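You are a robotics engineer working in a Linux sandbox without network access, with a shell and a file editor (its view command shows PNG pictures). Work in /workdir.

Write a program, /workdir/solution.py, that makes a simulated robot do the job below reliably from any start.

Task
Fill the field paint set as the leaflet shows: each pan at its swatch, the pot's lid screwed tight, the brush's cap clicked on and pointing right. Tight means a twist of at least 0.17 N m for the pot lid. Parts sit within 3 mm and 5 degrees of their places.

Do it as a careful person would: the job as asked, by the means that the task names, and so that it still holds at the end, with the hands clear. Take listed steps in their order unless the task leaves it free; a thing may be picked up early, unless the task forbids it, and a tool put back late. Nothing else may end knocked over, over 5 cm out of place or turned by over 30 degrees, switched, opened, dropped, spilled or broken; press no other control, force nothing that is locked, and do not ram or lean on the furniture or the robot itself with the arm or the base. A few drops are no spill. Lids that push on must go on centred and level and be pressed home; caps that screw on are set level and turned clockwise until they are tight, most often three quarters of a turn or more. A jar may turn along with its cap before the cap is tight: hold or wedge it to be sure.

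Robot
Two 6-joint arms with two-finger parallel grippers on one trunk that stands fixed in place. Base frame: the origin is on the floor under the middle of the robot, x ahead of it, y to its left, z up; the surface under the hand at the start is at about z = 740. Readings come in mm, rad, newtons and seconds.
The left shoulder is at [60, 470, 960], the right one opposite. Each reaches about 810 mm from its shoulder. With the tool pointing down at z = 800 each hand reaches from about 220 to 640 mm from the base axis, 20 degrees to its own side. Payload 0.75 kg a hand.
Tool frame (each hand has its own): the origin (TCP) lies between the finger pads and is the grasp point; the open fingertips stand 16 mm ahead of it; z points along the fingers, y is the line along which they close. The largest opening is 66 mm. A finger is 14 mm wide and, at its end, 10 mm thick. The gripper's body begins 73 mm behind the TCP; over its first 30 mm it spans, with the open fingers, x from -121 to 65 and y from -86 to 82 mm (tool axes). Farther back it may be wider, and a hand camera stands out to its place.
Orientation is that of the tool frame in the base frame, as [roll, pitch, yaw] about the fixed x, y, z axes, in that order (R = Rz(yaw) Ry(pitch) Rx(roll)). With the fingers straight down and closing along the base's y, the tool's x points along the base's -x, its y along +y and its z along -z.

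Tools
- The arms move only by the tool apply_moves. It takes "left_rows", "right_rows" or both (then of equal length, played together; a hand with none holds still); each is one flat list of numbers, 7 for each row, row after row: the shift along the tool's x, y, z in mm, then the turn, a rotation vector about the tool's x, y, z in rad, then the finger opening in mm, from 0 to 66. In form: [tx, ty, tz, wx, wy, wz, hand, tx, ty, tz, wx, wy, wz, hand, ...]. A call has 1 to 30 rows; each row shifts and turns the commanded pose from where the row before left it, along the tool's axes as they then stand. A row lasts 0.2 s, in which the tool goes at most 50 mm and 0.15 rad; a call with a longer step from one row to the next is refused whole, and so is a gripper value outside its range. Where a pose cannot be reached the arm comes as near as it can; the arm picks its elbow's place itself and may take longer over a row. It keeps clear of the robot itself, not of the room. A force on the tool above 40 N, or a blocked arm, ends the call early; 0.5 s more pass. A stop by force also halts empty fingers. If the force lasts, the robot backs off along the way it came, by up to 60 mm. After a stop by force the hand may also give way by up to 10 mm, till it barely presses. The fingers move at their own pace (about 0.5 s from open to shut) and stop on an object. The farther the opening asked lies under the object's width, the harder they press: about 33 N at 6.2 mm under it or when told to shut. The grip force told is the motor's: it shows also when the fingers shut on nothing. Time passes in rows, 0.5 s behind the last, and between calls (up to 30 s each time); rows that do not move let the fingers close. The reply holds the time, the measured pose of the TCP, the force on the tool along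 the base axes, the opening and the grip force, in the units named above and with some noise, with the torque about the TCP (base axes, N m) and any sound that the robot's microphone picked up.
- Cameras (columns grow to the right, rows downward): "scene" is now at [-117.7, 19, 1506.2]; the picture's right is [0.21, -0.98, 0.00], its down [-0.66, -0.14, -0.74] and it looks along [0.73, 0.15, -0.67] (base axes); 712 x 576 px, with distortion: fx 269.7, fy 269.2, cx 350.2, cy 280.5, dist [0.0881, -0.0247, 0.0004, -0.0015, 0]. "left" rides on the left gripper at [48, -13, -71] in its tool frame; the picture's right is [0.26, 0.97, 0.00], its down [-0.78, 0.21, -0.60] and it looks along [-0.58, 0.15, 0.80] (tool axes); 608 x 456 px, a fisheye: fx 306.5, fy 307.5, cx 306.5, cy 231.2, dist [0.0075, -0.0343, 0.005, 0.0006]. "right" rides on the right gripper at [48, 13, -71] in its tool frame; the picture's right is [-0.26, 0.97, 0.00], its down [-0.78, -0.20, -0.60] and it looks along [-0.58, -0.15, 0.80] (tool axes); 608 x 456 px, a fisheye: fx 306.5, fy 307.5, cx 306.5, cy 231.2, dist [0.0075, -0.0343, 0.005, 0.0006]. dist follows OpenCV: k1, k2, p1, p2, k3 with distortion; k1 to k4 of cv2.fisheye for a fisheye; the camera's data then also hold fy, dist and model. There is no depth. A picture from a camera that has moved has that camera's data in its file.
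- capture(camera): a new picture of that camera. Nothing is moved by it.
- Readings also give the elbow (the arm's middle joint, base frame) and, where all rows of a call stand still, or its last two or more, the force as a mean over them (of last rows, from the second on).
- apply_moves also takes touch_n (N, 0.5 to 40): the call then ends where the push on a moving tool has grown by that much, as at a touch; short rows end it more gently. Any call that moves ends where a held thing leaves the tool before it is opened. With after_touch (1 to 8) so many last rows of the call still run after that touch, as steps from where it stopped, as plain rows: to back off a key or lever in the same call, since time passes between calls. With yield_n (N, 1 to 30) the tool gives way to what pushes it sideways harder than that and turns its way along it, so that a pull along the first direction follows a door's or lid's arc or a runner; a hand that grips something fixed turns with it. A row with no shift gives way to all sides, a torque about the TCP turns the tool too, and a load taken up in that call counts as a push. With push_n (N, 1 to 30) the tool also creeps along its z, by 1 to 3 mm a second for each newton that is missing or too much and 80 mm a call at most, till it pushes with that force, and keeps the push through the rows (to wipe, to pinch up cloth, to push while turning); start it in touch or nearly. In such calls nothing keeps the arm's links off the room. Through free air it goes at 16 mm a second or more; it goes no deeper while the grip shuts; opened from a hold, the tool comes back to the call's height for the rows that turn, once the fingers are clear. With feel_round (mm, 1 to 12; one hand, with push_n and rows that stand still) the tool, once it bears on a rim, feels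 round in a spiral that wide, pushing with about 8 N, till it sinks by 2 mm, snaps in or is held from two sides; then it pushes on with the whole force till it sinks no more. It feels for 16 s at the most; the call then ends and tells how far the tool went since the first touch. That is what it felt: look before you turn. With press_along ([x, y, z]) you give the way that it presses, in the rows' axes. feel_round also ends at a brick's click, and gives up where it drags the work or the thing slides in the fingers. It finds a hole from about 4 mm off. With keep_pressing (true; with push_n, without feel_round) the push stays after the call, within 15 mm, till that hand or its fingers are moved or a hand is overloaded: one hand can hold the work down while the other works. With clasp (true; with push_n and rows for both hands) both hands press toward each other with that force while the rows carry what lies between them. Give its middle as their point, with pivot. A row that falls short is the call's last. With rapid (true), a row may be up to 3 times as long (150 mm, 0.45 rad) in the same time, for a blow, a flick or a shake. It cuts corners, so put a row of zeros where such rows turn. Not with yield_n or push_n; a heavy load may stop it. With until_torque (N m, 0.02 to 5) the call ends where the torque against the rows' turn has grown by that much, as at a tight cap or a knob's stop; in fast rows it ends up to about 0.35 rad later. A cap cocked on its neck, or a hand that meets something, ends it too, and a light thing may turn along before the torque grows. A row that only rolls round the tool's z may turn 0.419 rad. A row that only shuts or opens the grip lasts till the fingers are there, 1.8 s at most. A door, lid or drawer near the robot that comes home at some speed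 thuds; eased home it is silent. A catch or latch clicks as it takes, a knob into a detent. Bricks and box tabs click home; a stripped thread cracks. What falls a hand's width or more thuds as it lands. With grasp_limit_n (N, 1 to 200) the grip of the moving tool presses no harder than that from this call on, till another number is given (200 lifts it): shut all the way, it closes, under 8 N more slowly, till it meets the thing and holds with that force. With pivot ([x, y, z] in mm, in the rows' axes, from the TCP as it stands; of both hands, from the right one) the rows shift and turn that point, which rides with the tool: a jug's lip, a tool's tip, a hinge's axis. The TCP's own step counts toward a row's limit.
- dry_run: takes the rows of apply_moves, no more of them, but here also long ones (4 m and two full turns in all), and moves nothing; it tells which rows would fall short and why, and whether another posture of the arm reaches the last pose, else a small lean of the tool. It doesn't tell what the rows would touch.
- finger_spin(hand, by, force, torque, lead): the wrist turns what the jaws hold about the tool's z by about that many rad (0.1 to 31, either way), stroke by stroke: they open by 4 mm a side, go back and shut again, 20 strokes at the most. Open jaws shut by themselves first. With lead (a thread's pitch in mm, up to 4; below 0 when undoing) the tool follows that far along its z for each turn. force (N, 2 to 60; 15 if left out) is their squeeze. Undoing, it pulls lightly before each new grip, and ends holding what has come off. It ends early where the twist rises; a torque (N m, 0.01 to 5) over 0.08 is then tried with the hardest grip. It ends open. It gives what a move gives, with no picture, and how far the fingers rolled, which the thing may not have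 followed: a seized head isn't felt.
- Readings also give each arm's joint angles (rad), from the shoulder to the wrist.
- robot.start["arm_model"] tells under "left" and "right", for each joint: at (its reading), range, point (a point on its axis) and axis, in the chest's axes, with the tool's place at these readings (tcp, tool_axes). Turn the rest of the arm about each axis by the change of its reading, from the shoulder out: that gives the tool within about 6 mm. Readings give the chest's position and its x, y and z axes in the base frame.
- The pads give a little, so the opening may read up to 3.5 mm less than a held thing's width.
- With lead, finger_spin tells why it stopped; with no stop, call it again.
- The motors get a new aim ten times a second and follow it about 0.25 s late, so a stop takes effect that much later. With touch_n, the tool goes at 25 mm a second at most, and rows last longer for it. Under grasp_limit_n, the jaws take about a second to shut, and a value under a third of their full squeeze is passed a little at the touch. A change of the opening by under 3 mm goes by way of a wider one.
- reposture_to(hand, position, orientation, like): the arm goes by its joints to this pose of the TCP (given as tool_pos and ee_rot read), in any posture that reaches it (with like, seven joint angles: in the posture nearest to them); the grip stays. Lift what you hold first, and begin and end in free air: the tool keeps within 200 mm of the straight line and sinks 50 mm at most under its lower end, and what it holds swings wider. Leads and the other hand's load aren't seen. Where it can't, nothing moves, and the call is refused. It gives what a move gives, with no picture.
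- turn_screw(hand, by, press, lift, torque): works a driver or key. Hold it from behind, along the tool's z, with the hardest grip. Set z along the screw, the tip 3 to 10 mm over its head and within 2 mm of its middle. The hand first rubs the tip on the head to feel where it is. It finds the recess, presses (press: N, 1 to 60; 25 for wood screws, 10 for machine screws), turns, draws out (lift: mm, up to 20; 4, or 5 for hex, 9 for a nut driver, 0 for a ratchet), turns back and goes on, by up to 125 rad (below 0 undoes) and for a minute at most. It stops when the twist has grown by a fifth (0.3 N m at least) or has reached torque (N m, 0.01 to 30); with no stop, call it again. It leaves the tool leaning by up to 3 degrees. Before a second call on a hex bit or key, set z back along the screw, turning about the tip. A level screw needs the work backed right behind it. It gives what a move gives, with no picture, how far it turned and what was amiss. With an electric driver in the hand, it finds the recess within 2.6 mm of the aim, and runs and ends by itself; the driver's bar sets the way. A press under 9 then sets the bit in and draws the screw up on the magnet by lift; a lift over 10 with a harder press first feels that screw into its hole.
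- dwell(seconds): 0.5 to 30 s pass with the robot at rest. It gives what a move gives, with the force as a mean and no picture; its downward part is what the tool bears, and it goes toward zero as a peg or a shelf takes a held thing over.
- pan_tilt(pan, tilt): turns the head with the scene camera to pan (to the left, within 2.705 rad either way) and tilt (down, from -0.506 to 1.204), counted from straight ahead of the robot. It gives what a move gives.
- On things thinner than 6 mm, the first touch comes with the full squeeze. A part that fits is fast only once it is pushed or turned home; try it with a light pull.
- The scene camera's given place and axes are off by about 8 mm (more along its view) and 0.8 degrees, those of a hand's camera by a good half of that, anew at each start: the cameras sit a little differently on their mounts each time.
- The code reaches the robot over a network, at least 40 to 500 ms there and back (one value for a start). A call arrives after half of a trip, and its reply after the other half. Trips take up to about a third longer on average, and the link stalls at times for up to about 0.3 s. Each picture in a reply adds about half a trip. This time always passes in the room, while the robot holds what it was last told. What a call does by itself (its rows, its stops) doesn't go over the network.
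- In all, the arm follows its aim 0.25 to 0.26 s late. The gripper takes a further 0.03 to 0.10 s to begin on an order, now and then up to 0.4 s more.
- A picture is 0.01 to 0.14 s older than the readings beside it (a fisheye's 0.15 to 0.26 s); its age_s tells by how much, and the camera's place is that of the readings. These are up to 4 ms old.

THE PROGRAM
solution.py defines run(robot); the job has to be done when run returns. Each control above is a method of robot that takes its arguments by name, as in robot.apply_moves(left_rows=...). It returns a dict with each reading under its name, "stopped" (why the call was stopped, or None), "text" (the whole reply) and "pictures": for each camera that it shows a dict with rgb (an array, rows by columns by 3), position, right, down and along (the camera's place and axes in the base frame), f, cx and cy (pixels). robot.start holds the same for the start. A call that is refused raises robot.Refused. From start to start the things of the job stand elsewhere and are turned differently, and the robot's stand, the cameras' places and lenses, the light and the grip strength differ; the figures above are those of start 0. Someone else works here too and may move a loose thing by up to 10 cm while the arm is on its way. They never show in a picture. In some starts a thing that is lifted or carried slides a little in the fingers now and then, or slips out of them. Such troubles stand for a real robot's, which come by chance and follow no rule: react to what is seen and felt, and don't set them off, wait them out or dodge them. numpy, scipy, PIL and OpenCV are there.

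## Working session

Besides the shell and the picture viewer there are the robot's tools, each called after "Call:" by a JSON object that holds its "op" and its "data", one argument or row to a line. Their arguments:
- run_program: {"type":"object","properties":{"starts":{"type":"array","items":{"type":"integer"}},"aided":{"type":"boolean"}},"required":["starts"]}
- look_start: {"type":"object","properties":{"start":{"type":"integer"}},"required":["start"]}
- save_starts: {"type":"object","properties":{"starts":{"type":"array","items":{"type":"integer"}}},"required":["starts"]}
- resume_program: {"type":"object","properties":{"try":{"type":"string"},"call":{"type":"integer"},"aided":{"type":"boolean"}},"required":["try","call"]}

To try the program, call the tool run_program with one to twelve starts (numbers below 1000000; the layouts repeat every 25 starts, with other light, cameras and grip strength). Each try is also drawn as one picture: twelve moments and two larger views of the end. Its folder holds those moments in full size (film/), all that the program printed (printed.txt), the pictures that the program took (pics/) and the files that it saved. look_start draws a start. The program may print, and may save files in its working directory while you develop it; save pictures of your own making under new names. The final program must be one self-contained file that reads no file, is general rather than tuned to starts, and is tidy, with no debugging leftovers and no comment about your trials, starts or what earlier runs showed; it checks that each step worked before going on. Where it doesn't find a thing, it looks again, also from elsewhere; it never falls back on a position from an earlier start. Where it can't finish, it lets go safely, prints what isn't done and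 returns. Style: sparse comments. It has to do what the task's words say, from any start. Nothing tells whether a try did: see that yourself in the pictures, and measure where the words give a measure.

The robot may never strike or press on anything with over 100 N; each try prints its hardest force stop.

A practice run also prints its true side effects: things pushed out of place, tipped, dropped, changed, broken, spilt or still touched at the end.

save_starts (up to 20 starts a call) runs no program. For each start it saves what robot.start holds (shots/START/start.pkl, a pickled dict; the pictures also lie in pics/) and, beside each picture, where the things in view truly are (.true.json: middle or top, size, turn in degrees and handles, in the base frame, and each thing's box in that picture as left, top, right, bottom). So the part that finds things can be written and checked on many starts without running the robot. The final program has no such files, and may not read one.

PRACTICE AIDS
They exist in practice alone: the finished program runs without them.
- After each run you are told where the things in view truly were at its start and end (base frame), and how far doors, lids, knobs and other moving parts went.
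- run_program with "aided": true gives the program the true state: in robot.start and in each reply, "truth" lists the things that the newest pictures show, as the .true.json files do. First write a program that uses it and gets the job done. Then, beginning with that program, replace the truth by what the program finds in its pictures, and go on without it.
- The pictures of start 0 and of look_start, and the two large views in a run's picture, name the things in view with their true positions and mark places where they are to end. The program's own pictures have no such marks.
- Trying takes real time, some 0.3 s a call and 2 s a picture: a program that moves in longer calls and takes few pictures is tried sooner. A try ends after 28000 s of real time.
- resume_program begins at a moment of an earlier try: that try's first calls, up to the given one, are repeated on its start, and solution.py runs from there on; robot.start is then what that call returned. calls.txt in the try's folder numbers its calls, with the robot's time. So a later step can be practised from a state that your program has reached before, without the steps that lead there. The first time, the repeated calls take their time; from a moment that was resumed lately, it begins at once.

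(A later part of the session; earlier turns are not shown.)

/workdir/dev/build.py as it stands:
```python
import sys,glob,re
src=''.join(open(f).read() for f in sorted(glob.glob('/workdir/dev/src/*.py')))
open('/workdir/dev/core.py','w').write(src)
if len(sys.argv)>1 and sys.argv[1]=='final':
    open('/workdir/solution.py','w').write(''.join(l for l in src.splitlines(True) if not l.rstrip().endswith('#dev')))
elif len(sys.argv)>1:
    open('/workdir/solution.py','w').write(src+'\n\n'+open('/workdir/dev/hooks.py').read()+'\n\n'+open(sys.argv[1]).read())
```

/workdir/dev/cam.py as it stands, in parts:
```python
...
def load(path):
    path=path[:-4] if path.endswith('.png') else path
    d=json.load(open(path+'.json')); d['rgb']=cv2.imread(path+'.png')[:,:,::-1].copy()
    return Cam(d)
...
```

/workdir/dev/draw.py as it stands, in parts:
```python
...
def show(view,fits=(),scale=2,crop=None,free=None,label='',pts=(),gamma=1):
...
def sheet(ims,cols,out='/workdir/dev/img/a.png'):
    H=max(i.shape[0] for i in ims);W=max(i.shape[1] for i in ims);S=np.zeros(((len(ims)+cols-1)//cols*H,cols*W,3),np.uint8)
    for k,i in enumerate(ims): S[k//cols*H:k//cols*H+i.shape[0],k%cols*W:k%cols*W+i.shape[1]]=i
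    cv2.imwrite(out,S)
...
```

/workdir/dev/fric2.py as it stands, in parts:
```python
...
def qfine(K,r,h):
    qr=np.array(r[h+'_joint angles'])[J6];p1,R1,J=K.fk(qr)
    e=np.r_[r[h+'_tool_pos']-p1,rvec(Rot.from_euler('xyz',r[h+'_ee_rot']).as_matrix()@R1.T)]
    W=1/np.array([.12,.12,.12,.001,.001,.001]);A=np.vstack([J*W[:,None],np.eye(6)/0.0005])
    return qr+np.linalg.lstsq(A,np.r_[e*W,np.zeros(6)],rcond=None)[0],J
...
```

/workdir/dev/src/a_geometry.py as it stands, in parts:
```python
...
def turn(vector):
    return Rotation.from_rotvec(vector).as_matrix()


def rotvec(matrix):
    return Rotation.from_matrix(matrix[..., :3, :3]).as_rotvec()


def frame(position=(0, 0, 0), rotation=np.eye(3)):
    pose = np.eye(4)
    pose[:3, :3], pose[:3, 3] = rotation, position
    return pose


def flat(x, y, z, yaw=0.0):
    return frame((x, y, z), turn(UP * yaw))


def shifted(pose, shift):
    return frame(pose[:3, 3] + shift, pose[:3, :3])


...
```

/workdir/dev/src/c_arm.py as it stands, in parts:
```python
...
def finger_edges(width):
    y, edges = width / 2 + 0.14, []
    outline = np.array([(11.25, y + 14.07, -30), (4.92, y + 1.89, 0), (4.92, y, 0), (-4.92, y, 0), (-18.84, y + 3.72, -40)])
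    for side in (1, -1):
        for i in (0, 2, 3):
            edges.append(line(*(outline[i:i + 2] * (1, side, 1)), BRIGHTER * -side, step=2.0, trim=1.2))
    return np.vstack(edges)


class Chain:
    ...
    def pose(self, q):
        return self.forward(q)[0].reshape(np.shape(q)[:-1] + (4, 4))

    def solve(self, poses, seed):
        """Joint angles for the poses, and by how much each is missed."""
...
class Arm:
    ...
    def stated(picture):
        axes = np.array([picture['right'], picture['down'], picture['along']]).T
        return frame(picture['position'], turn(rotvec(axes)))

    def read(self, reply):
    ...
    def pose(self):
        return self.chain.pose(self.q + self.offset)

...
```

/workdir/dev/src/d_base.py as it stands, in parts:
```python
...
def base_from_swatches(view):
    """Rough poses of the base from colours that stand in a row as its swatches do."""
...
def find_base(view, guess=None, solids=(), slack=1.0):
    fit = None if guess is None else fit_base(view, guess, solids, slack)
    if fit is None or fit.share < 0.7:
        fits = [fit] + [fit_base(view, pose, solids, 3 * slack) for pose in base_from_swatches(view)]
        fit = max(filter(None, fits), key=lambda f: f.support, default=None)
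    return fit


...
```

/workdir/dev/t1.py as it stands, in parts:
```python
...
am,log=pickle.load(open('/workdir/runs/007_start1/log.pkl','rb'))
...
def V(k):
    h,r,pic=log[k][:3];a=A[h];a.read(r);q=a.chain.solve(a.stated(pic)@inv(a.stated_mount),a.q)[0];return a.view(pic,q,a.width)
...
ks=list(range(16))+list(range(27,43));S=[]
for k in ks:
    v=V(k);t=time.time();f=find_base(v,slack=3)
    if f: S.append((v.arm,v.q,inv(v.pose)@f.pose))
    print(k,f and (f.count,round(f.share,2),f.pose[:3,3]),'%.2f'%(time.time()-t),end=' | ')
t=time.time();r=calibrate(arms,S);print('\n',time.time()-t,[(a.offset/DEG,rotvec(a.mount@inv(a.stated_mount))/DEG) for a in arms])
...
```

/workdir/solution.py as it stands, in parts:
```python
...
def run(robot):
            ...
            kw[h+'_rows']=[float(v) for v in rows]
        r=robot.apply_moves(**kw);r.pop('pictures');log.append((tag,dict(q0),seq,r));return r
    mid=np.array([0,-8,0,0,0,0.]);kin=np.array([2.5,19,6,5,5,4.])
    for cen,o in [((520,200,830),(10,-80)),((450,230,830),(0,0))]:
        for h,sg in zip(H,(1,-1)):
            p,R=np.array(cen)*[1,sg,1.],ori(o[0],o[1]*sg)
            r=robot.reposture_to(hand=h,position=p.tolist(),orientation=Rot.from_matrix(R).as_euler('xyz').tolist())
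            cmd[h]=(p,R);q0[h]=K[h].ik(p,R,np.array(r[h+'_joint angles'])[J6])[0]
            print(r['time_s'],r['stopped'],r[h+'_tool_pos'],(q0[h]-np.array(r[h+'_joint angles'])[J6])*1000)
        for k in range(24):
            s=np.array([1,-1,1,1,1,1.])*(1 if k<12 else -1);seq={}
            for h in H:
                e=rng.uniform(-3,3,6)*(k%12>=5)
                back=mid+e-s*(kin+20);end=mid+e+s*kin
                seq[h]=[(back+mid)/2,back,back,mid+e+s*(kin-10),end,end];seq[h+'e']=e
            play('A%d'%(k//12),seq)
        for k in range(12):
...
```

View /workdir/dev/img/a.png

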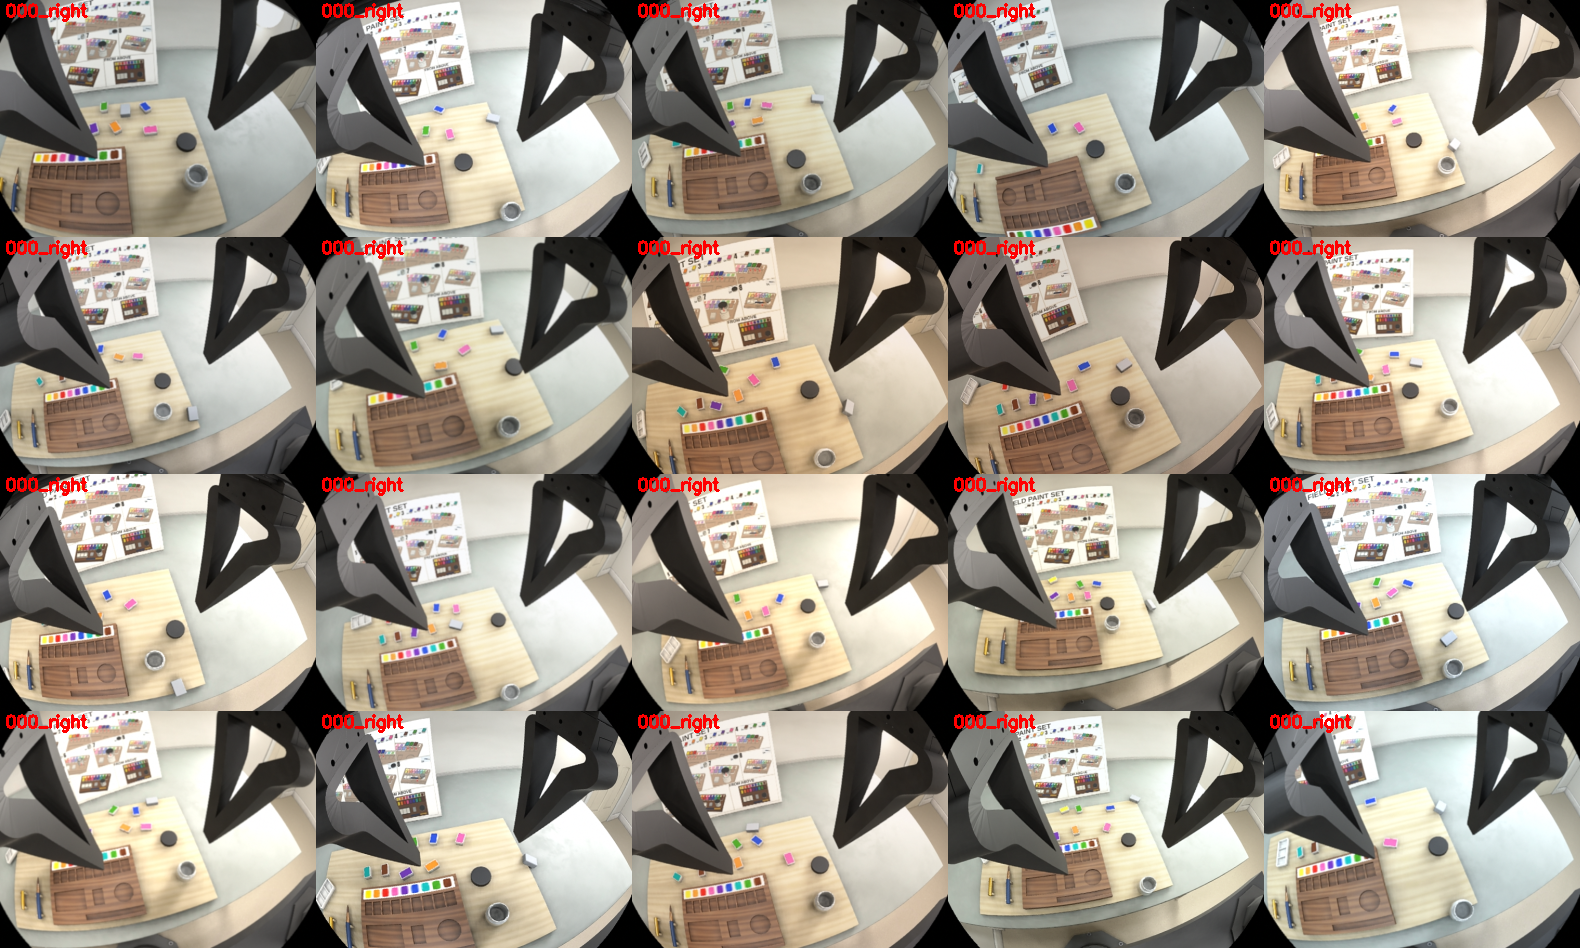

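```bash
cd /workdir/dev; sed -i 's/BRIGHTER \* -side/BRIGHTER * side/' src/c_arm.py; python3 build.py; python3 t1.py
```

```text
left 1.0 [-0.53  1.5   0.25] [ 0.12  0.12 -0.01] 0.629741907119751
right 1.0 [-3.48 -3.39  2.38] [ 0.02  0.11 -0.07] 0.440723180770874
0 (479, np.float64(0.56), array([401.75, -45.75, 798.09])) 0.13 | 1 None 0.09 | 2 None 0.09 | 3 (293, np.float64(0.92), array([388.9 , -19.32, 776.36])) 0.10 | 4 (565, np.float64(0.97), array([380.09, -26.82, 772.92])) 0.10 | 5 (585, np.float64(0.99), array([379.32, -27.48, 771.61])) 0.09 | 6 (534, np.float64(0.96), array([388.53, -20.39, 776.44])) 0.11 | 7 (524, np.float64(0.88), array([393.78, -18.41, 779.  ])) 0.25 | 8 (485, np.float64(0.97), array([392.64, -19.15, 778.45])) 0.80 | 9 None 0.10 | 10 None 0.09 | 11 None 0.10 | 12 None 0.09 | 13 None 0.10 | 14 None 0.09 | 15 None 0.04 | 27 (604, np.float64(0.99), array([391.8 ,  -0.46, 767.36])) 0.08 | 28 (464, np.float64(0.99), array([388.66,  -5.43, 765.82])) 0.08 | 29 (404, np.float64(0.98), array([388.48,  -5.08, 767.88])) 0.09 | 30 (335, np.float64(0.96), array([387.39,  -4.76, 768.53])) 0.12 | 31 (592, np.float64(0.99), array([389.07,  -2.8 , 767.59])) 0.08 | 32 (600, np.float64(0.99), array([388.98,  -2.68, 767.18])) 0.09 | 33 (546, np.float64(0.98), array([387.72,  -4.95, 767.86])) 0.09 | 34 (501, np.float64(0.92), array([386.61,  -5.84, 767.95])) 0.09 | 35 (512, np.float64(0.98), array([388.17,  -5.93, 767.79])) 0.09 | 36 (514, np.float64(0.99), array([387.15,  -3.99, 768.57])) 0.09 | 37 None 0.08 | 38 (486, np.float64(0.98), array([386.97,  -2.68, 769.21])) 0.08 | 39 (360, np.float64(0.98), array([387.87,  -4.82, 768.63])) 0.09 | 40 (488, np.float64(0.93), array([388.14,  -3.7 , 767.73])) 0.17 | 41 (443, np.float64(0.98), array([388.36,  -3.62, 769.43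])) 0.08 | 42 None 0.04 | 
 0.7576315402984619 [(array([ 1.03,  0.38, -0.57, -4.58,  2.41, -0.46]), array([ 0.04, -0.03,  0.01])), (array([-0.15, -0.2 ,  0.07,  0.38,  1.78,  0.75]), array([ 0.07, -0.34,  0.02]))]
0 (470, np.float64(0.94), array([403.28, -25.09, 793.25]), array([-2.72,  3.19]), np.float64(-90.94))
1 (377, np.float64(0.62), array([386.46,  -7.52, 771.63]), array([ 0.41, -0.86]), np.float64(-89.79))
2 None
3 (293, np.float64(0.92), array([385.63,  -7.44, 769.16]), array([0.02, 0.22]), np.float64(-89.95))
4 (567, np.float64(0.97), array([384.94,  -7.18, 768.7 ]), array([0.18, 0.12]), np.float64(-90.09))
5 (586, np.float64(0.99), array([385.25,  -7.51, 768.99]), array([-0.06, -0.08]), np.float64(-90.07))
6 (534, np.float64(0.96), array([385.14,  -7.85, 768.99]), array([-0.07, -0.  ]), np.float64(-90.09))
7 (524, np.float64(0.88), array([385.34,  -7.84, 768.76]), array([-0.07, -0.01]), np.float64(-90.1))
8 (488, np.float64(0.97), array([385.08,  -8.1 , 769.2 ]), array([-0.06,  0.  ]), np.float64(-90.2))
9 (516, np.float64(0.92), array([384.95,  -8.33, 768.93]), array([-0.04, -0.04]), np.float64(-90.05))
10 (427, np.float64(0.92), array([385.08,  -8.77, 769.12]), array([ 0.01, -0.01]), np.float64(-90.0))
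11 (513, np.float64(0.92), array([385.49,  -8.41, 769.24]), array([0.02, 0.08]), np.float64(-89.98))
12 (306, np.float64(0.98), array([385.52,  -7.15, 769.2 ]), array([0.09, 0.38]), np.float64(-90.01))
13 (488, np.float64(0.96), array([385.26,  -7.48, 768.8 ]), array([0.18, 0.35]), np.float64(-89.98))
14 None
15 None
27 (604, np.float64(0.99), array([385.01,  -8.35, 769.79]), array([-0.12, -0.15]), np.float64(-90.12))
28 (476, np.float64(0.99), array([383.21, -10.92, 768.13]), array([0.08, 0.06]), np.float64(-90.12))
29 (408, np.float64(0.98), array([384.27, -10.34, 769.12]), array([ 0.01, -0.04]), np.float64(-90.17))
30 (335, np.float64(0.96), array([383.99,  -9.95, 769.02]), array([-0.09, -0.04]), np.float64(-90.18))
31 (591, np.float64(0.99), array([383.17,  -9.79, 768.91]), array([0., 0.]), np.float64(-90.11))
32 (600, np.float64(0.99), array([382.75,  -9.65, 768.9 ]), array([-0.05,  0.04]), np.float64(-90.17))
33 (545, np.float64(0.99), array([383.12,  -9.41, 769.29]), array([-0.03,  0.07]), np.float64(-90.2))
34 (503, np.float64(0.92), array([382.87,  -9.47, 769.23]), array([-0.05,  0.06]), np.float64(-90.22))
35 (512, np.float64(0.98), array([382.79,  -9.29, 769.4 ]), array([0.04, 0.04]), np.float64(-90.21))
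36 (514, np.float64(0.99), array([382.84,  -9.54, 768.92]), array([-0.  ,  0.07]), np.float64(-90.21))
37 None
38 (487, np.float64(0.98), array([383.4 ,  -9.97, 768.85]), array([-0.13,  0.05]), np.float64(-90.23))
39 (360, np.float64(0.98), array([384.56, -10.65, 768.74]), array([-0.01,  0.01]), np.float64(-90.19))
40 (489, np.float64(0.93), array([383.93, -10.77, 768.75]), array([ 0.07, -0.05]), np.float64(-90.16))
41 (443, np.float64(0.98), array([383.92, -11.23, 768.83]), array([-0.01, -0.06]), np.float64(-90.18))
42 None
```

```bash
cd /workdir/dev; cat >> t1.py <<'E'
ims=[]
for k in(0,1,2,9,14,37,21,23,24): 
    v=V(k);f=find_base(v,None if k in(9,) else G);print(k,log[k][2]['age_s'],len(base_from_swatches(v)));ims.append(show(v,[getattr(v,'last_base',None)],0.85,gamma=0.7,label=str(k)))
sheet(ims,3)
E
python3 t1.py | tail -9
```

```text
0 0.186 1
1 0.16 1
2 0.177 3
9 0.184 1
14 0.156 1
37 0.181 1
21 0.176 0
23 0.161 0
24 0.178 0
```

View /workdir/dev/img/a.png

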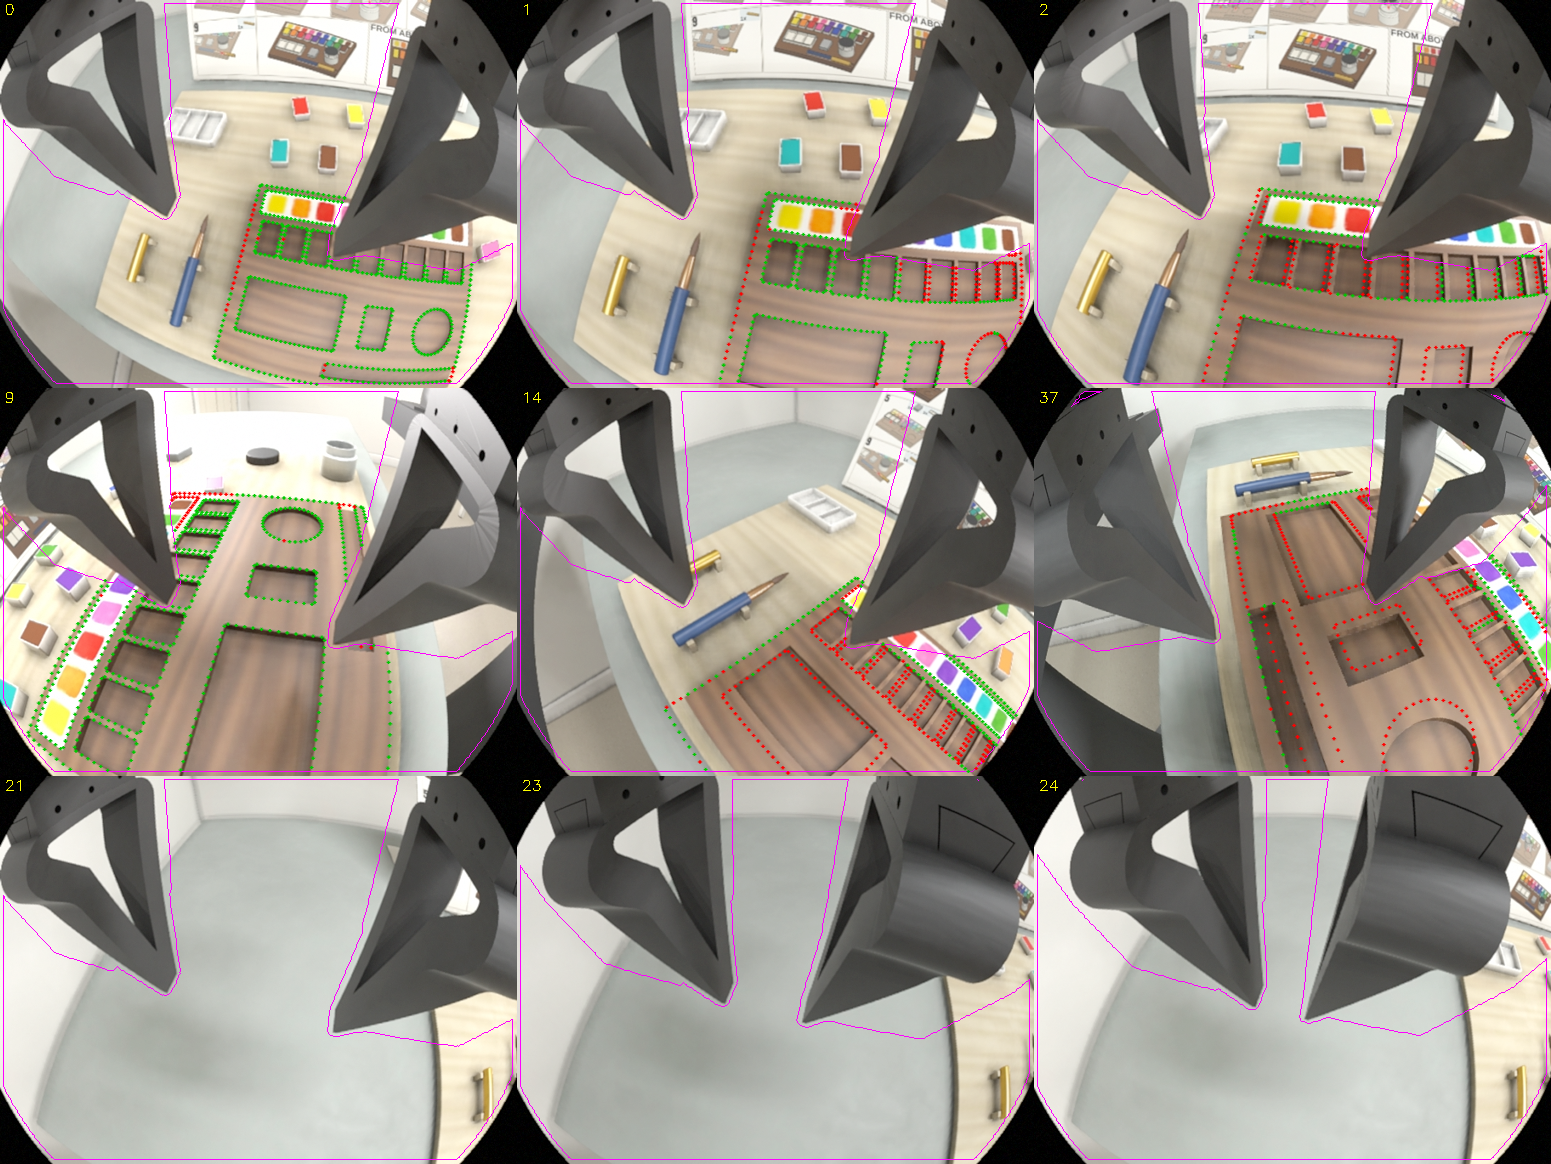

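```bash
cd /workdir/dev; cat > t2.py <<'E'
exec(open('t1.py').read().split('for k in ks:\n    v=V(k);f=find_base(v,G)')[0].replace("print(k,f and","0 and print(k,f and"))
for k in list(range(16))+[27,36,37,42]:
    h,r,pic,tr,cmd=log[k];v=V(k);a=v.arm;qr=a.q
    b=[t for t in tr if 'base' in t['name']]
    print(k,'q',v.q/DEG,'dq',np.abs(v.q-qr).max().round(4),'tool',np.array(r[h+'_tool_pos']),b and b[0]['centre'])
E
python3 t2.py; grep -n "" ../runs/007_start1/calls.txt | head -12; sed -n 1,40p ../runs/007_start1/solution.py
```

```text
left 1.0 [-0.53  1.5   0.25] [ 0.12  0.12 -0.01] 0.598548412322998
right 1.0 [-3.48 -3.39  2.38] [ 0.02  0.11 -0.07] 0.44734621047973633

 0.7765991687774658 [(array([ 1.03,  0.38, -0.57, -4.58,  2.41, -0.46]), array([ 0.04, -0.03,  0.01])), (array([-0.15, -0.2 ,  0.07,  0.38,  1.78,  0.75]), array([ 0.07, -0.34,  0.02]))]
0 q [ 46.63  60.13  14.84  10.64 113.31  49.89] dq 0.0428 tool [413.   47.3 941. ] [390.0, -10.0, 760.0]
1 q [45.61 50.66 46.79  6.51 90.72 45.16] dq 0.0048 tool [420.1  70.1 866.2] [390.0, -10.0, 760.0]
2 q [49.59 45.56 61.49 -0.82 74.1  49.56] dq 0.0021 tool [411.7  61.6 839.8] [390.0, -10.0, 760.0]
3 q [49.84 41.66 73.07 -1.11 66.35 20.41] dq 0.003 tool [393.3  81.  819.3] [390.0, -10.0, 760.0]
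4 q [53.28 43.36 52.47 -0.97 83.19 -6.21] dq 0.0067 tool [392.   30.6 907. ] [390.0, -10.0, 760.0]
5 q [ 54.58  49.86  39.94  -1.2   89.29 -35.04] dq 0.0195 tool [394.    8.  909.1] [390.0, -10.0, 760.0]
6 q [ 48.91  45.89  65.99   6.18  62.17 -43.66] dq 0.0078 tool [411.3  39.1 816.4] [390.0, -10.0, 760.0]
7 q [ 45.35  43.03  76.26   7.37  55.11 -48.58] dq 0.0049 tool [417.3  78.7 794.4] [390.0, -10.0, 760.0]
8 q [ 46.21  43.22  73.61  16.91  48.97 -53.68] dq 0.0106 tool [421.3  30.4 814.5] [390.0, -10.0, 760.0]
9 q [ 54.8   43.24  71.62   5.52  56.06 -38.02] dq 0.0073 tool [365.6   9.8 815.2] [390.0, -10.0, 760.0]
10 q [ 59.84  43.4   72.25   4.5   55.4  -32.55] dq 0.008 tool [325.5 -12.1 810.2] [390.0, -10.0, 760.0]
11 q [62.82 42.85 73.17 -2.48 50.38  3.67] dq 0.0064 tool [323.2 -28.4 813.8] [390.0, -10.0, 760.0]
12 q [53.16 42.2  73.86 -1.18 63.33 53.32] dq 0.0032 tool [373.3  58.5 810.5] [390.0, -10.0, 760.0]
13 q [58.15 48.27 56.83 -1.16 73.85 58.42] dq 0.0058 tool [357.3  -0.5 837.4] [390.0, -10.0, 760.0]
14 q [54.44 34.35 76.16 -1.11 70.5  94.47] dq 0.0013 tool [352.1  68.8 868.9] [390.0, -10.0, 760.0]
15 q [ 51.94  26.51  84.84  -1.15  69.35 132.07] dq 0.0029 tool [350.3 107.5 892.8] [390.0, -10.0, 760.0]
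27 q [ 44.83  57.84  21.37  10.91 110.48  47.86] dq 0.007 tool [422.3 -60.1 932. ] [390.0, -10.0, 760.0]
36 q [ 53.29  43.09  73.13   6.53  56.01 -39.97] dq 0.0035 tool [371.6 -22.5 808.8] [390.0, -10.0, 760.0]
37 q [ 58.31  43.15  74.74   6.    54.86 -35.03] dq 0.0016 tool [329.6  -2.7 800.3] [390.0, -10.0, 760.0]
42 q [ 49.6   26.44  85.92  -0.33  69.21 129.25] dq 0.0023 tool [ 358.5 -120.8  888.3] [390.0, -10.0, 760.0]
1:1 1.9 s apply_moves
2:2 3.5 s apply_moves
3:3 3.7 s capture
4:4 5.6 s apply_moves
5:5 5.8 s capture
6:6 7.6 s apply_moves
7:7 7.8 s capture
8:8 10.2 s apply_moves
9:9 10.4 s capture
10:10 12.6 s apply_moves
11:11 12.8 s capture
12:12 15.0 s apply_moves
import sys,pickle; sys.path.insert(0,'/workdir/dev')
from mot import *
from kin import *
def run(robot):
    m=M(robot); log=[]
    def shot(h,p,R,w=None):
        r=m.go(h,p,R,w=w,hold=3); c=robot.capture(camera=h); pic=c['pictures'][h]
        r.pop('pictures'); log.append((h,r,pic,c.get('truth'),m.cmd[h]))
    m.go('right',(300,-350,1000),DOWN)
    for h,sg,y0 in(('left',1,-10),('right',-1,-10)):
        L=[((420,40,930),(-15,0)),((430,60,880),(-10,0)),((420,50,850),(0,0)),((400,70,830),(0,-30)),((400,20,900),(0,-60)),
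           ((400,0,900),(0,-90)),((420,30,830),(10,-90)),((425,70,805),(10,-90)),((425,20,805),(20,-90)),((370,0,810),(10,-90)),((330,-20,810),(10,-90)),
           ((330,-40,830),(15,-60)),((380,50,810),(0,0)),((360,-10,830),(0,0)),((360,60,880),(0,40)),((360,100,900),(0,80))]
        for p,o in L: shot(h,(p[0],y0+sg*(p[1]+10),p[2]),ori(o[0],o[1]*sg))
        if h=='left':
            for p,o in [((400,180,830),(0,0)),((370,170,820),(0,-90)),((400,215,815),(0,0)),((545,215,830),(10,0)),((520,190,820),(0,-80))]: shot(h,p,ori(*o))
        else:
            for p,o in [((345,-225,850),(0,0)),((330,-200,840),(15,60)),((435,-255,815),(0,0)),((540,-267,805),(10,20))]: shot(h,p,ori(*o))
        m.go(h,(400,sg*430,900),ori(0,0))
        for w in (66,44,30,19,12,0): shot(h,(400,sg*430,900),ori(0,0),w)
        m.go(h,(300,sg*350,1000),DOWN,w=66)
    pickle.dump((robot.start['arm_model'],log),open('log.pkl','wb'))
```

```bash
cd /workdir/dev; cat > t2.py <<'E'
exec(open('t1.py').read().split('for k in ks:\n    v=V(k);f=find_base(v,G)')[0].replace("print(k,f and","0 and print(k,f and"))
G=flat(384.5,-8.5,769,-90.1*DEG);rng=np.random.default_rng(0)
for k in ks:
    h,r,pic,tr,cmd=log[k];v=V(k);a=v.arm;best=None
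    for i in range(25):
        g=G@frame(rng.normal(size=3)*3*(i>0),turn(rng.normal(size=3)*0.015*(i>0)))
        if k==0: g=shifted(g,(18,-16,24))
        f=Fit(v,base_edges,g,(20,20,20,.05,.05,.1),(6,6,4,3,2,2))
        if best is None or f.support>best.support: best=f
        if best.share>0.9: break
    D=G@inv(best.pose);hand=v.pose@inv(a.mount);true=D@hand
    dq=a.chain.solve(true,v.q+a.offset)[0]-v.q-a.offset
    rd=a.chain.pose(a.q);pc=a.chain.pose(v.q)
    print(k,i,round(best.share,2),'tip err',true[:3,3]-hand[:3,3],'dq',dq/DEG,'moved',pc[:3,3]-rd[:3,3],(v.q-a.q)*1e3)
E
python3 t2.py
```

```text
left 1.0 [-0.53  1.5   0.25] [ 0.12  0.12 -0.01] 0.5844931602478027
right 1.0 [-3.48 -3.39  2.38] [ 0.02  0.11 -0.07] 0.4569573402404785

 0.7520294189453125 [(array([ 1.03,  0.38, -0.57, -4.58,  2.41, -0.46]), array([ 0.04, -0.03,  0.01])), (array([-0.15, -0.2 ,  0.07,  0.38,  1.78,  0.75]), array([ 0.07, -0.34,  0.02]))]
0 0 0.94 tip err [-13.24   8.87 -19.99] dq [ 0.35 -4.5  13.49 -0.04 -4.67  0.72] moved [ 0.15 -0.38  0.06] [  0.07  21.46 -42.8    2.3   21.85   5.39]
1 0 0.94 tip err [-1.1  -2.5  -2.81] dq [ 0.37  1.58 -2.37 -0.23  1.65  0.39] moved [ 0.94 -1.24  2.58] [ 0.11 -2.46 -4.78  0.62 -0.35  1.  ]
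2 0 0.95 tip err [-0.63 -2.23  0.11] dq [ 0.32  0.57 -1.07 -0.26  0.81  0.22] moved [-0.29 -0.04  0.18] [ 0.38 -1.43  2.07  0.22 -1.27  0.14]
3 0 0.92 tip err [-0.89 -1.21  0.23] dq [ 0.23  0.17 -0.35 -0.15  0.35  0.11] moved [ 0.09 -0.56  0.14] [ 0.83  1.3  -2.97 -0.64  1.51 -0.05]
4 0 0.97 tip err [-0.83 -1.57  0.43] dq [ 0.25  0.21 -0.45 -0.21  0.25  0.23] moved [ 0.22 -0.44  0.17] [-0.2   3.33 -6.7   0.89  4.34  0.71]
5 0 0.99 tip err [-0.61 -0.83 -0.04] dq [ 0.06  0.08 -0.16  0.09  0.05  0.03] moved [ 0.22 -0.85  0.19] [  0.27   9.96 -19.51   0.77  12.65   0.06]
6 0 0.96 tip err [-0.6  -0.66 -0.02] dq [ 0.07  0.06 -0.11  0.05  0.09  0.04] moved [-0.03 -0.96  0.21] [ 1.28  3.61 -7.85 -0.64  5.81  1.32]
7 24 0.88 tip err [-0.84 -0.65  0.18] dq [ 0.09 -0.01 -0.02  0.06  0.06  0.07] moved [ 0.26 -0.6   0.  ] [ 0.58  2.48 -4.93 -0.67  3.27  0.05]
8 0 0.97 tip err [-0.63 -0.34 -0.23] dq [ 0.07  0.01  0.03  0.01 -0.02  0.17] moved [ 0.44 -1.13  0.26] [  0.79   4.75 -10.62  -2.06   7.92   2.91]
9 0 0.92 tip err [-0.41 -0.13  0.07] dq [ 0.02 -0.04  0.06  0.07 -0.03 -0.07] moved [ 0.07 -0.87 -0.04] [ 1.26  3.73 -7.28 -1.8   5.07  2.72]
10 0 0.92 tip err [-0.58  0.38 -0.13] dq [ 0.03 -0.12  0.26  0.01 -0.15 -0.07] moved [ 0.23 -0.98  0.31] [ 0.82  3.47 -7.99 -1.18  5.56  1.15]
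11 0 0.92 tip err [-1.03 -0.   -0.29] dq [ 0.12 -0.03  0.11 -0.07 -0.01  0.03] moved [ 0.49 -0.6   0.13] [-1.33  2.93 -6.36  3.74  4.37 -4.38]
12 0 0.98 tip err [-0.95 -1.51  0.27] dq [ 0.31  0.29 -0.59 -0.29  0.59  0.29] moved [-0.13 -0.33  0.34] [ 0.5   0.89 -2.96  0.27  3.25  0.25]
13 0 0.96 tip err [-0.89 -1.28  0.21] dq [ 0.28  0.36 -0.7  -0.33  0.57  0.19] moved [-0.06 -0.5   0.18] [ 0.48  2.71 -5.8   0.26  4.36  1.02]
14 0 1.0 tip err [-0.12 -1.92 -0.21] dq [ 0.23  0.69 -1.15 -0.19  0.98  0.08] moved [-0.67 -0.06  0.44] [ 0.86 -1.33  0.79  0.78  1.06  0.53]
15 24 0.89 tip err [ 0.5  -2.01 -0.34] dq [ 0.16  0.86 -1.34 -0.09  1.18 -0.05] moved [-1.17 -0.54  0.19] [ 2.95 -0.65  0.4  -0.55  1.06  2.74]
27 0 0.99 tip err [-0.19  0.25 -0.7 ] dq [ 0.04  0.63 -1.08  0.03  0.62  0.16] moved [ 0.14  0.17 -0.25] [ 0.22 -3.28  7.01 -0.9  -5.37 -0.7 ]
28 0 0.99 tip err [1.19 2.35 0.84] dq [ 0.09  0.64 -1.4   0.    0.65  0.16] moved [-0.59 -0.62 -1.31] [ 0.23 -0.8   6.15 -0.74 -3.   -0.62]
29 0 0.98 tip err [ 0.3   1.91 -0.06] dq [ 0.13  0.4  -0.75 -0.04  0.37  0.07] moved [ 0.11  0.22 -0.2 ] [ 0.67  0.93 -1.1  -1.41 -0.17 -0.06]
30 0 0.96 tip err [0.68 1.48 0.03] dq [ 0.04  0.36 -0.68  0.04  0.42 -0.05] moved [-0.02  0.33 -0.33] [ 0.86 -0.18  1.48 -1.01 -3.3   0.05]
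31 0 0.99 tip err [1.33 1.28 0.09] dq [-0.03  0.5  -0.94 -0.    0.43 -0.04] moved [-0.53  0.34  0.01] [ 1.6  -1.76  3.2  -1.17 -2.83  1.62]
32 0 0.99 tip err [1.87 1.09 0.08] dq [-0.11  0.69 -1.31  0.06  0.62 -0.18] moved [-0.65  0.48 -0.05] [ 1.29 -2.35  4.56  0.37 -4.    1.6 ]
33 0 0.99 tip err [ 1.48  0.92 -0.36] dq [-0.08  0.37 -0.62  0.08  0.24 -0.19] moved [-0.56  0.39  0.2 ] [ 0.62 -1.63  2.62  1.95 -2.36 -1.62]
34 0 0.92 tip err [ 1.82  1.03 -0.35] dq [-0.09  0.4  -0.7   0.08  0.33 -0.22] moved [-0.86  0.43  0.05] [ 1.6  -2.1   4.06  0.81 -3.76 -0.01]
35 0 0.98 tip err [ 1.75  0.84 -0.4 ] dq [-0.08  0.36 -0.61 -0.    0.23 -0.13] moved [-0.67  0.35  0.24] [ 0.71 -1.62  2.78  2.67 -2.08 -1.63]
36 0 0.99 tip err [1.7  0.97 0.06] dq [-0.11  0.31 -0.6   0.06  0.26 -0.22] moved [-0.87  0.79  0.06] [ 1.92 -1.19  2.36  0.92 -3.54 -0.05]
37 0 0.95 tip err [ 1.73  1.2  -0.03] dq [-0.12  0.37 -0.71  0.06  0.37 -0.18] moved [-0.77  0.74  0.16] [ 1.56 -0.21 -0.02  1.23 -0.91  0.54]
38 0 0.98 tip err [1.12 1.33 0.29] dq [-0.1   0.3  -0.64  0.23  0.36 -0.35] moved [-0.54  0.44  0.08] [ 1.69 -0.24  0.31 -1.6  -0.91  3.53]
39 0 0.98 tip err [0.05 2.13 0.25] dq [ 0.14  0.3  -0.62  0.02  0.32  0.04] moved [0.5  0.13 0.08] [-0.19  0.16 -0.59 -1.09 -1.07 -0.25]
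40 0 0.93 tip err [0.52 2.28 0.22] dq [ 0.12  0.51 -1.01 -0.09  0.51  0.08] moved [ 0.07  0.1  -0.23] [ 0.36  0.34  0.17 -0.96 -1.06  0.45]
41 0 0.98 tip err [0.68 2.79 0.25] dq [ 0.15  0.52 -0.98 -0.03  0.51  0.09] moved [ 0.06 -0.12 -0.27] [-0.37  0.82 -0.46  0.28  0.55 -0.68]
42 0 0.99 tip err [1.14 3.4  0.09] dq [ 0.19  0.64 -1.09 -0.04  0.52  0.13] moved [-0.29 -0.61 -0.02] [-0.01 -1.33  2.3  -0.84  0.03  0.4 ]
```

```bash
cd /workdir/dev; cat > t2.py <<'E'
exec(open('t1.py').read().split('for k in ks:\n    v=V(k);f=find_base(v,G)')[0].replace("print(k,f and","0 and print(k,f and"))
G=flat(384.5,-8.5,769,-90.1*DEG);rng=np.random.default_rng(0)
v=V(0);print(np.array(log[0][1]['left_joint angles'])/DEG)
for i in range(30):
        g=G@frame(rng.normal(size=3)*3*(i>0),turn(rng.normal(size=3)*0.015*(i>0)))
        f=Fit(v,base_edges,g,(20,20,20,.05,.05,.1),(6,6,4,3,2,2))
        if f.share>0.6: print(round(f.share,2),f.pose[:3,3],np.median(np.abs(f.miss)))
for h in ('left','right'):
  M=[]
  for k in range(len(log)):
    if log[k][0]!=h: continue
    _,r,pic,tr,cmd=log[k];tool=frame(r[h+'_tool_pos'],Rotation.from_euler('xyz',r[h+'_ee_rot']).as_matrix())
    m=inv(tool)@Arm.stated(pic);a=A[h];qq=np.array(r[h+'_joint angles'])[JOINTS];m2=inv(a.chain.pose(qq)@inv(TIP))@Arm.stated(pic)
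    M.append(np.r_[m[:3,3],rotvec(m@inv(a.stated_mount))*1e3,m2[:3,3]])
  M=np.array(M);print(h,M.mean(0),M.std(0),(TIP@a.stated_mount)[:3,3]);print(M[:4])
M=[]
for s in range(25):
  d=pickle.load(open(f'/workdir/shots/{s}/start.pkl','rb'));h='left'
  tool=frame(d[h+'_tool_pos'],Rotation.from_euler('xyz',d[h+'_ee_rot']).as_matrix());m=inv(tool)@Arm.stated(d['pictures'][h]);M.append(np.r_[m[:3,3],rotvec(m@inv(A[h].stated_mount))*1e3])
print(np.mean(M,0),np.std(M,0))
E
python3 t2.py
```

```text
left 1.0 [-0.53  1.5   0.25] [ 0.12  0.12 -0.01] 0.5542140007019043
right 1.0 [-3.48 -3.39  2.38] [ 0.02  0.11 -0.07] 0.45779848098754883

 0.7285463809967041 [(array([ 1.03,  0.38, -0.57, -4.58,  2.41, -0.46]), array([ 0.04, -0.03,  0.01])), (array([-0.15, -0.2 ,  0.07,  0.38,  1.78,  0.75]), array([ 0.07, -0.34,  0.02]))]
[ 46.58  59.47   0.    15.99  10.6  112.7   49.79]
left [ 47.99 -13.56 -70.34   0.56   0.51  -0.11  47.98 -13.5  -70.22] [0.6  0.41 0.48 1.41 1.27 0.7  0.61 0.42 0.49] [ 48.27 -13.57 -70.08]
[[ 48.03 -14.02 -70.21  -0.28   1.03  -0.82  48.28 -13.95 -69.32]
 [ 48.24 -14.25 -72.68   5.76  -4.89  -0.07  48.29 -14.04 -72.05]
 [ 48.59 -13.55 -70.26   0.62  -0.26   0.19  48.18 -13.23 -70.19]
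 [ 47.96 -14.   -70.21  -0.52  -0.37   1.11  48.05 -14.33 -70.58]]
right [ 48.38  12.72 -70.75   0.35  -1.23  -0.46  48.44  12.75 -70.72] [0.24 0.34 0.27 0.67 0.78 0.5  0.26 0.5  0.35] [ 48.48  12.41 -70.95]
[[ 48.42  12.51 -70.67  -0.83  -1.59   0.06  48.49  12.47 -70.77]
 [ 48.69  12.   -69.56   2.18   1.16  -0.2   48.34  11.65 -69.74]
 [ 48.48  12.64 -70.69   0.69  -1.25  -1.12  48.36  12.63 -71.03]
 [ 48.53  12.67 -70.52   0.27  -2.19  -1.23  48.77  13.12 -71.11]]
[ 48.24 -12.65 -70.08   0.84   0.03  -0.61] [0.8  0.92 0.17 0.8  1.21 1.13]
```

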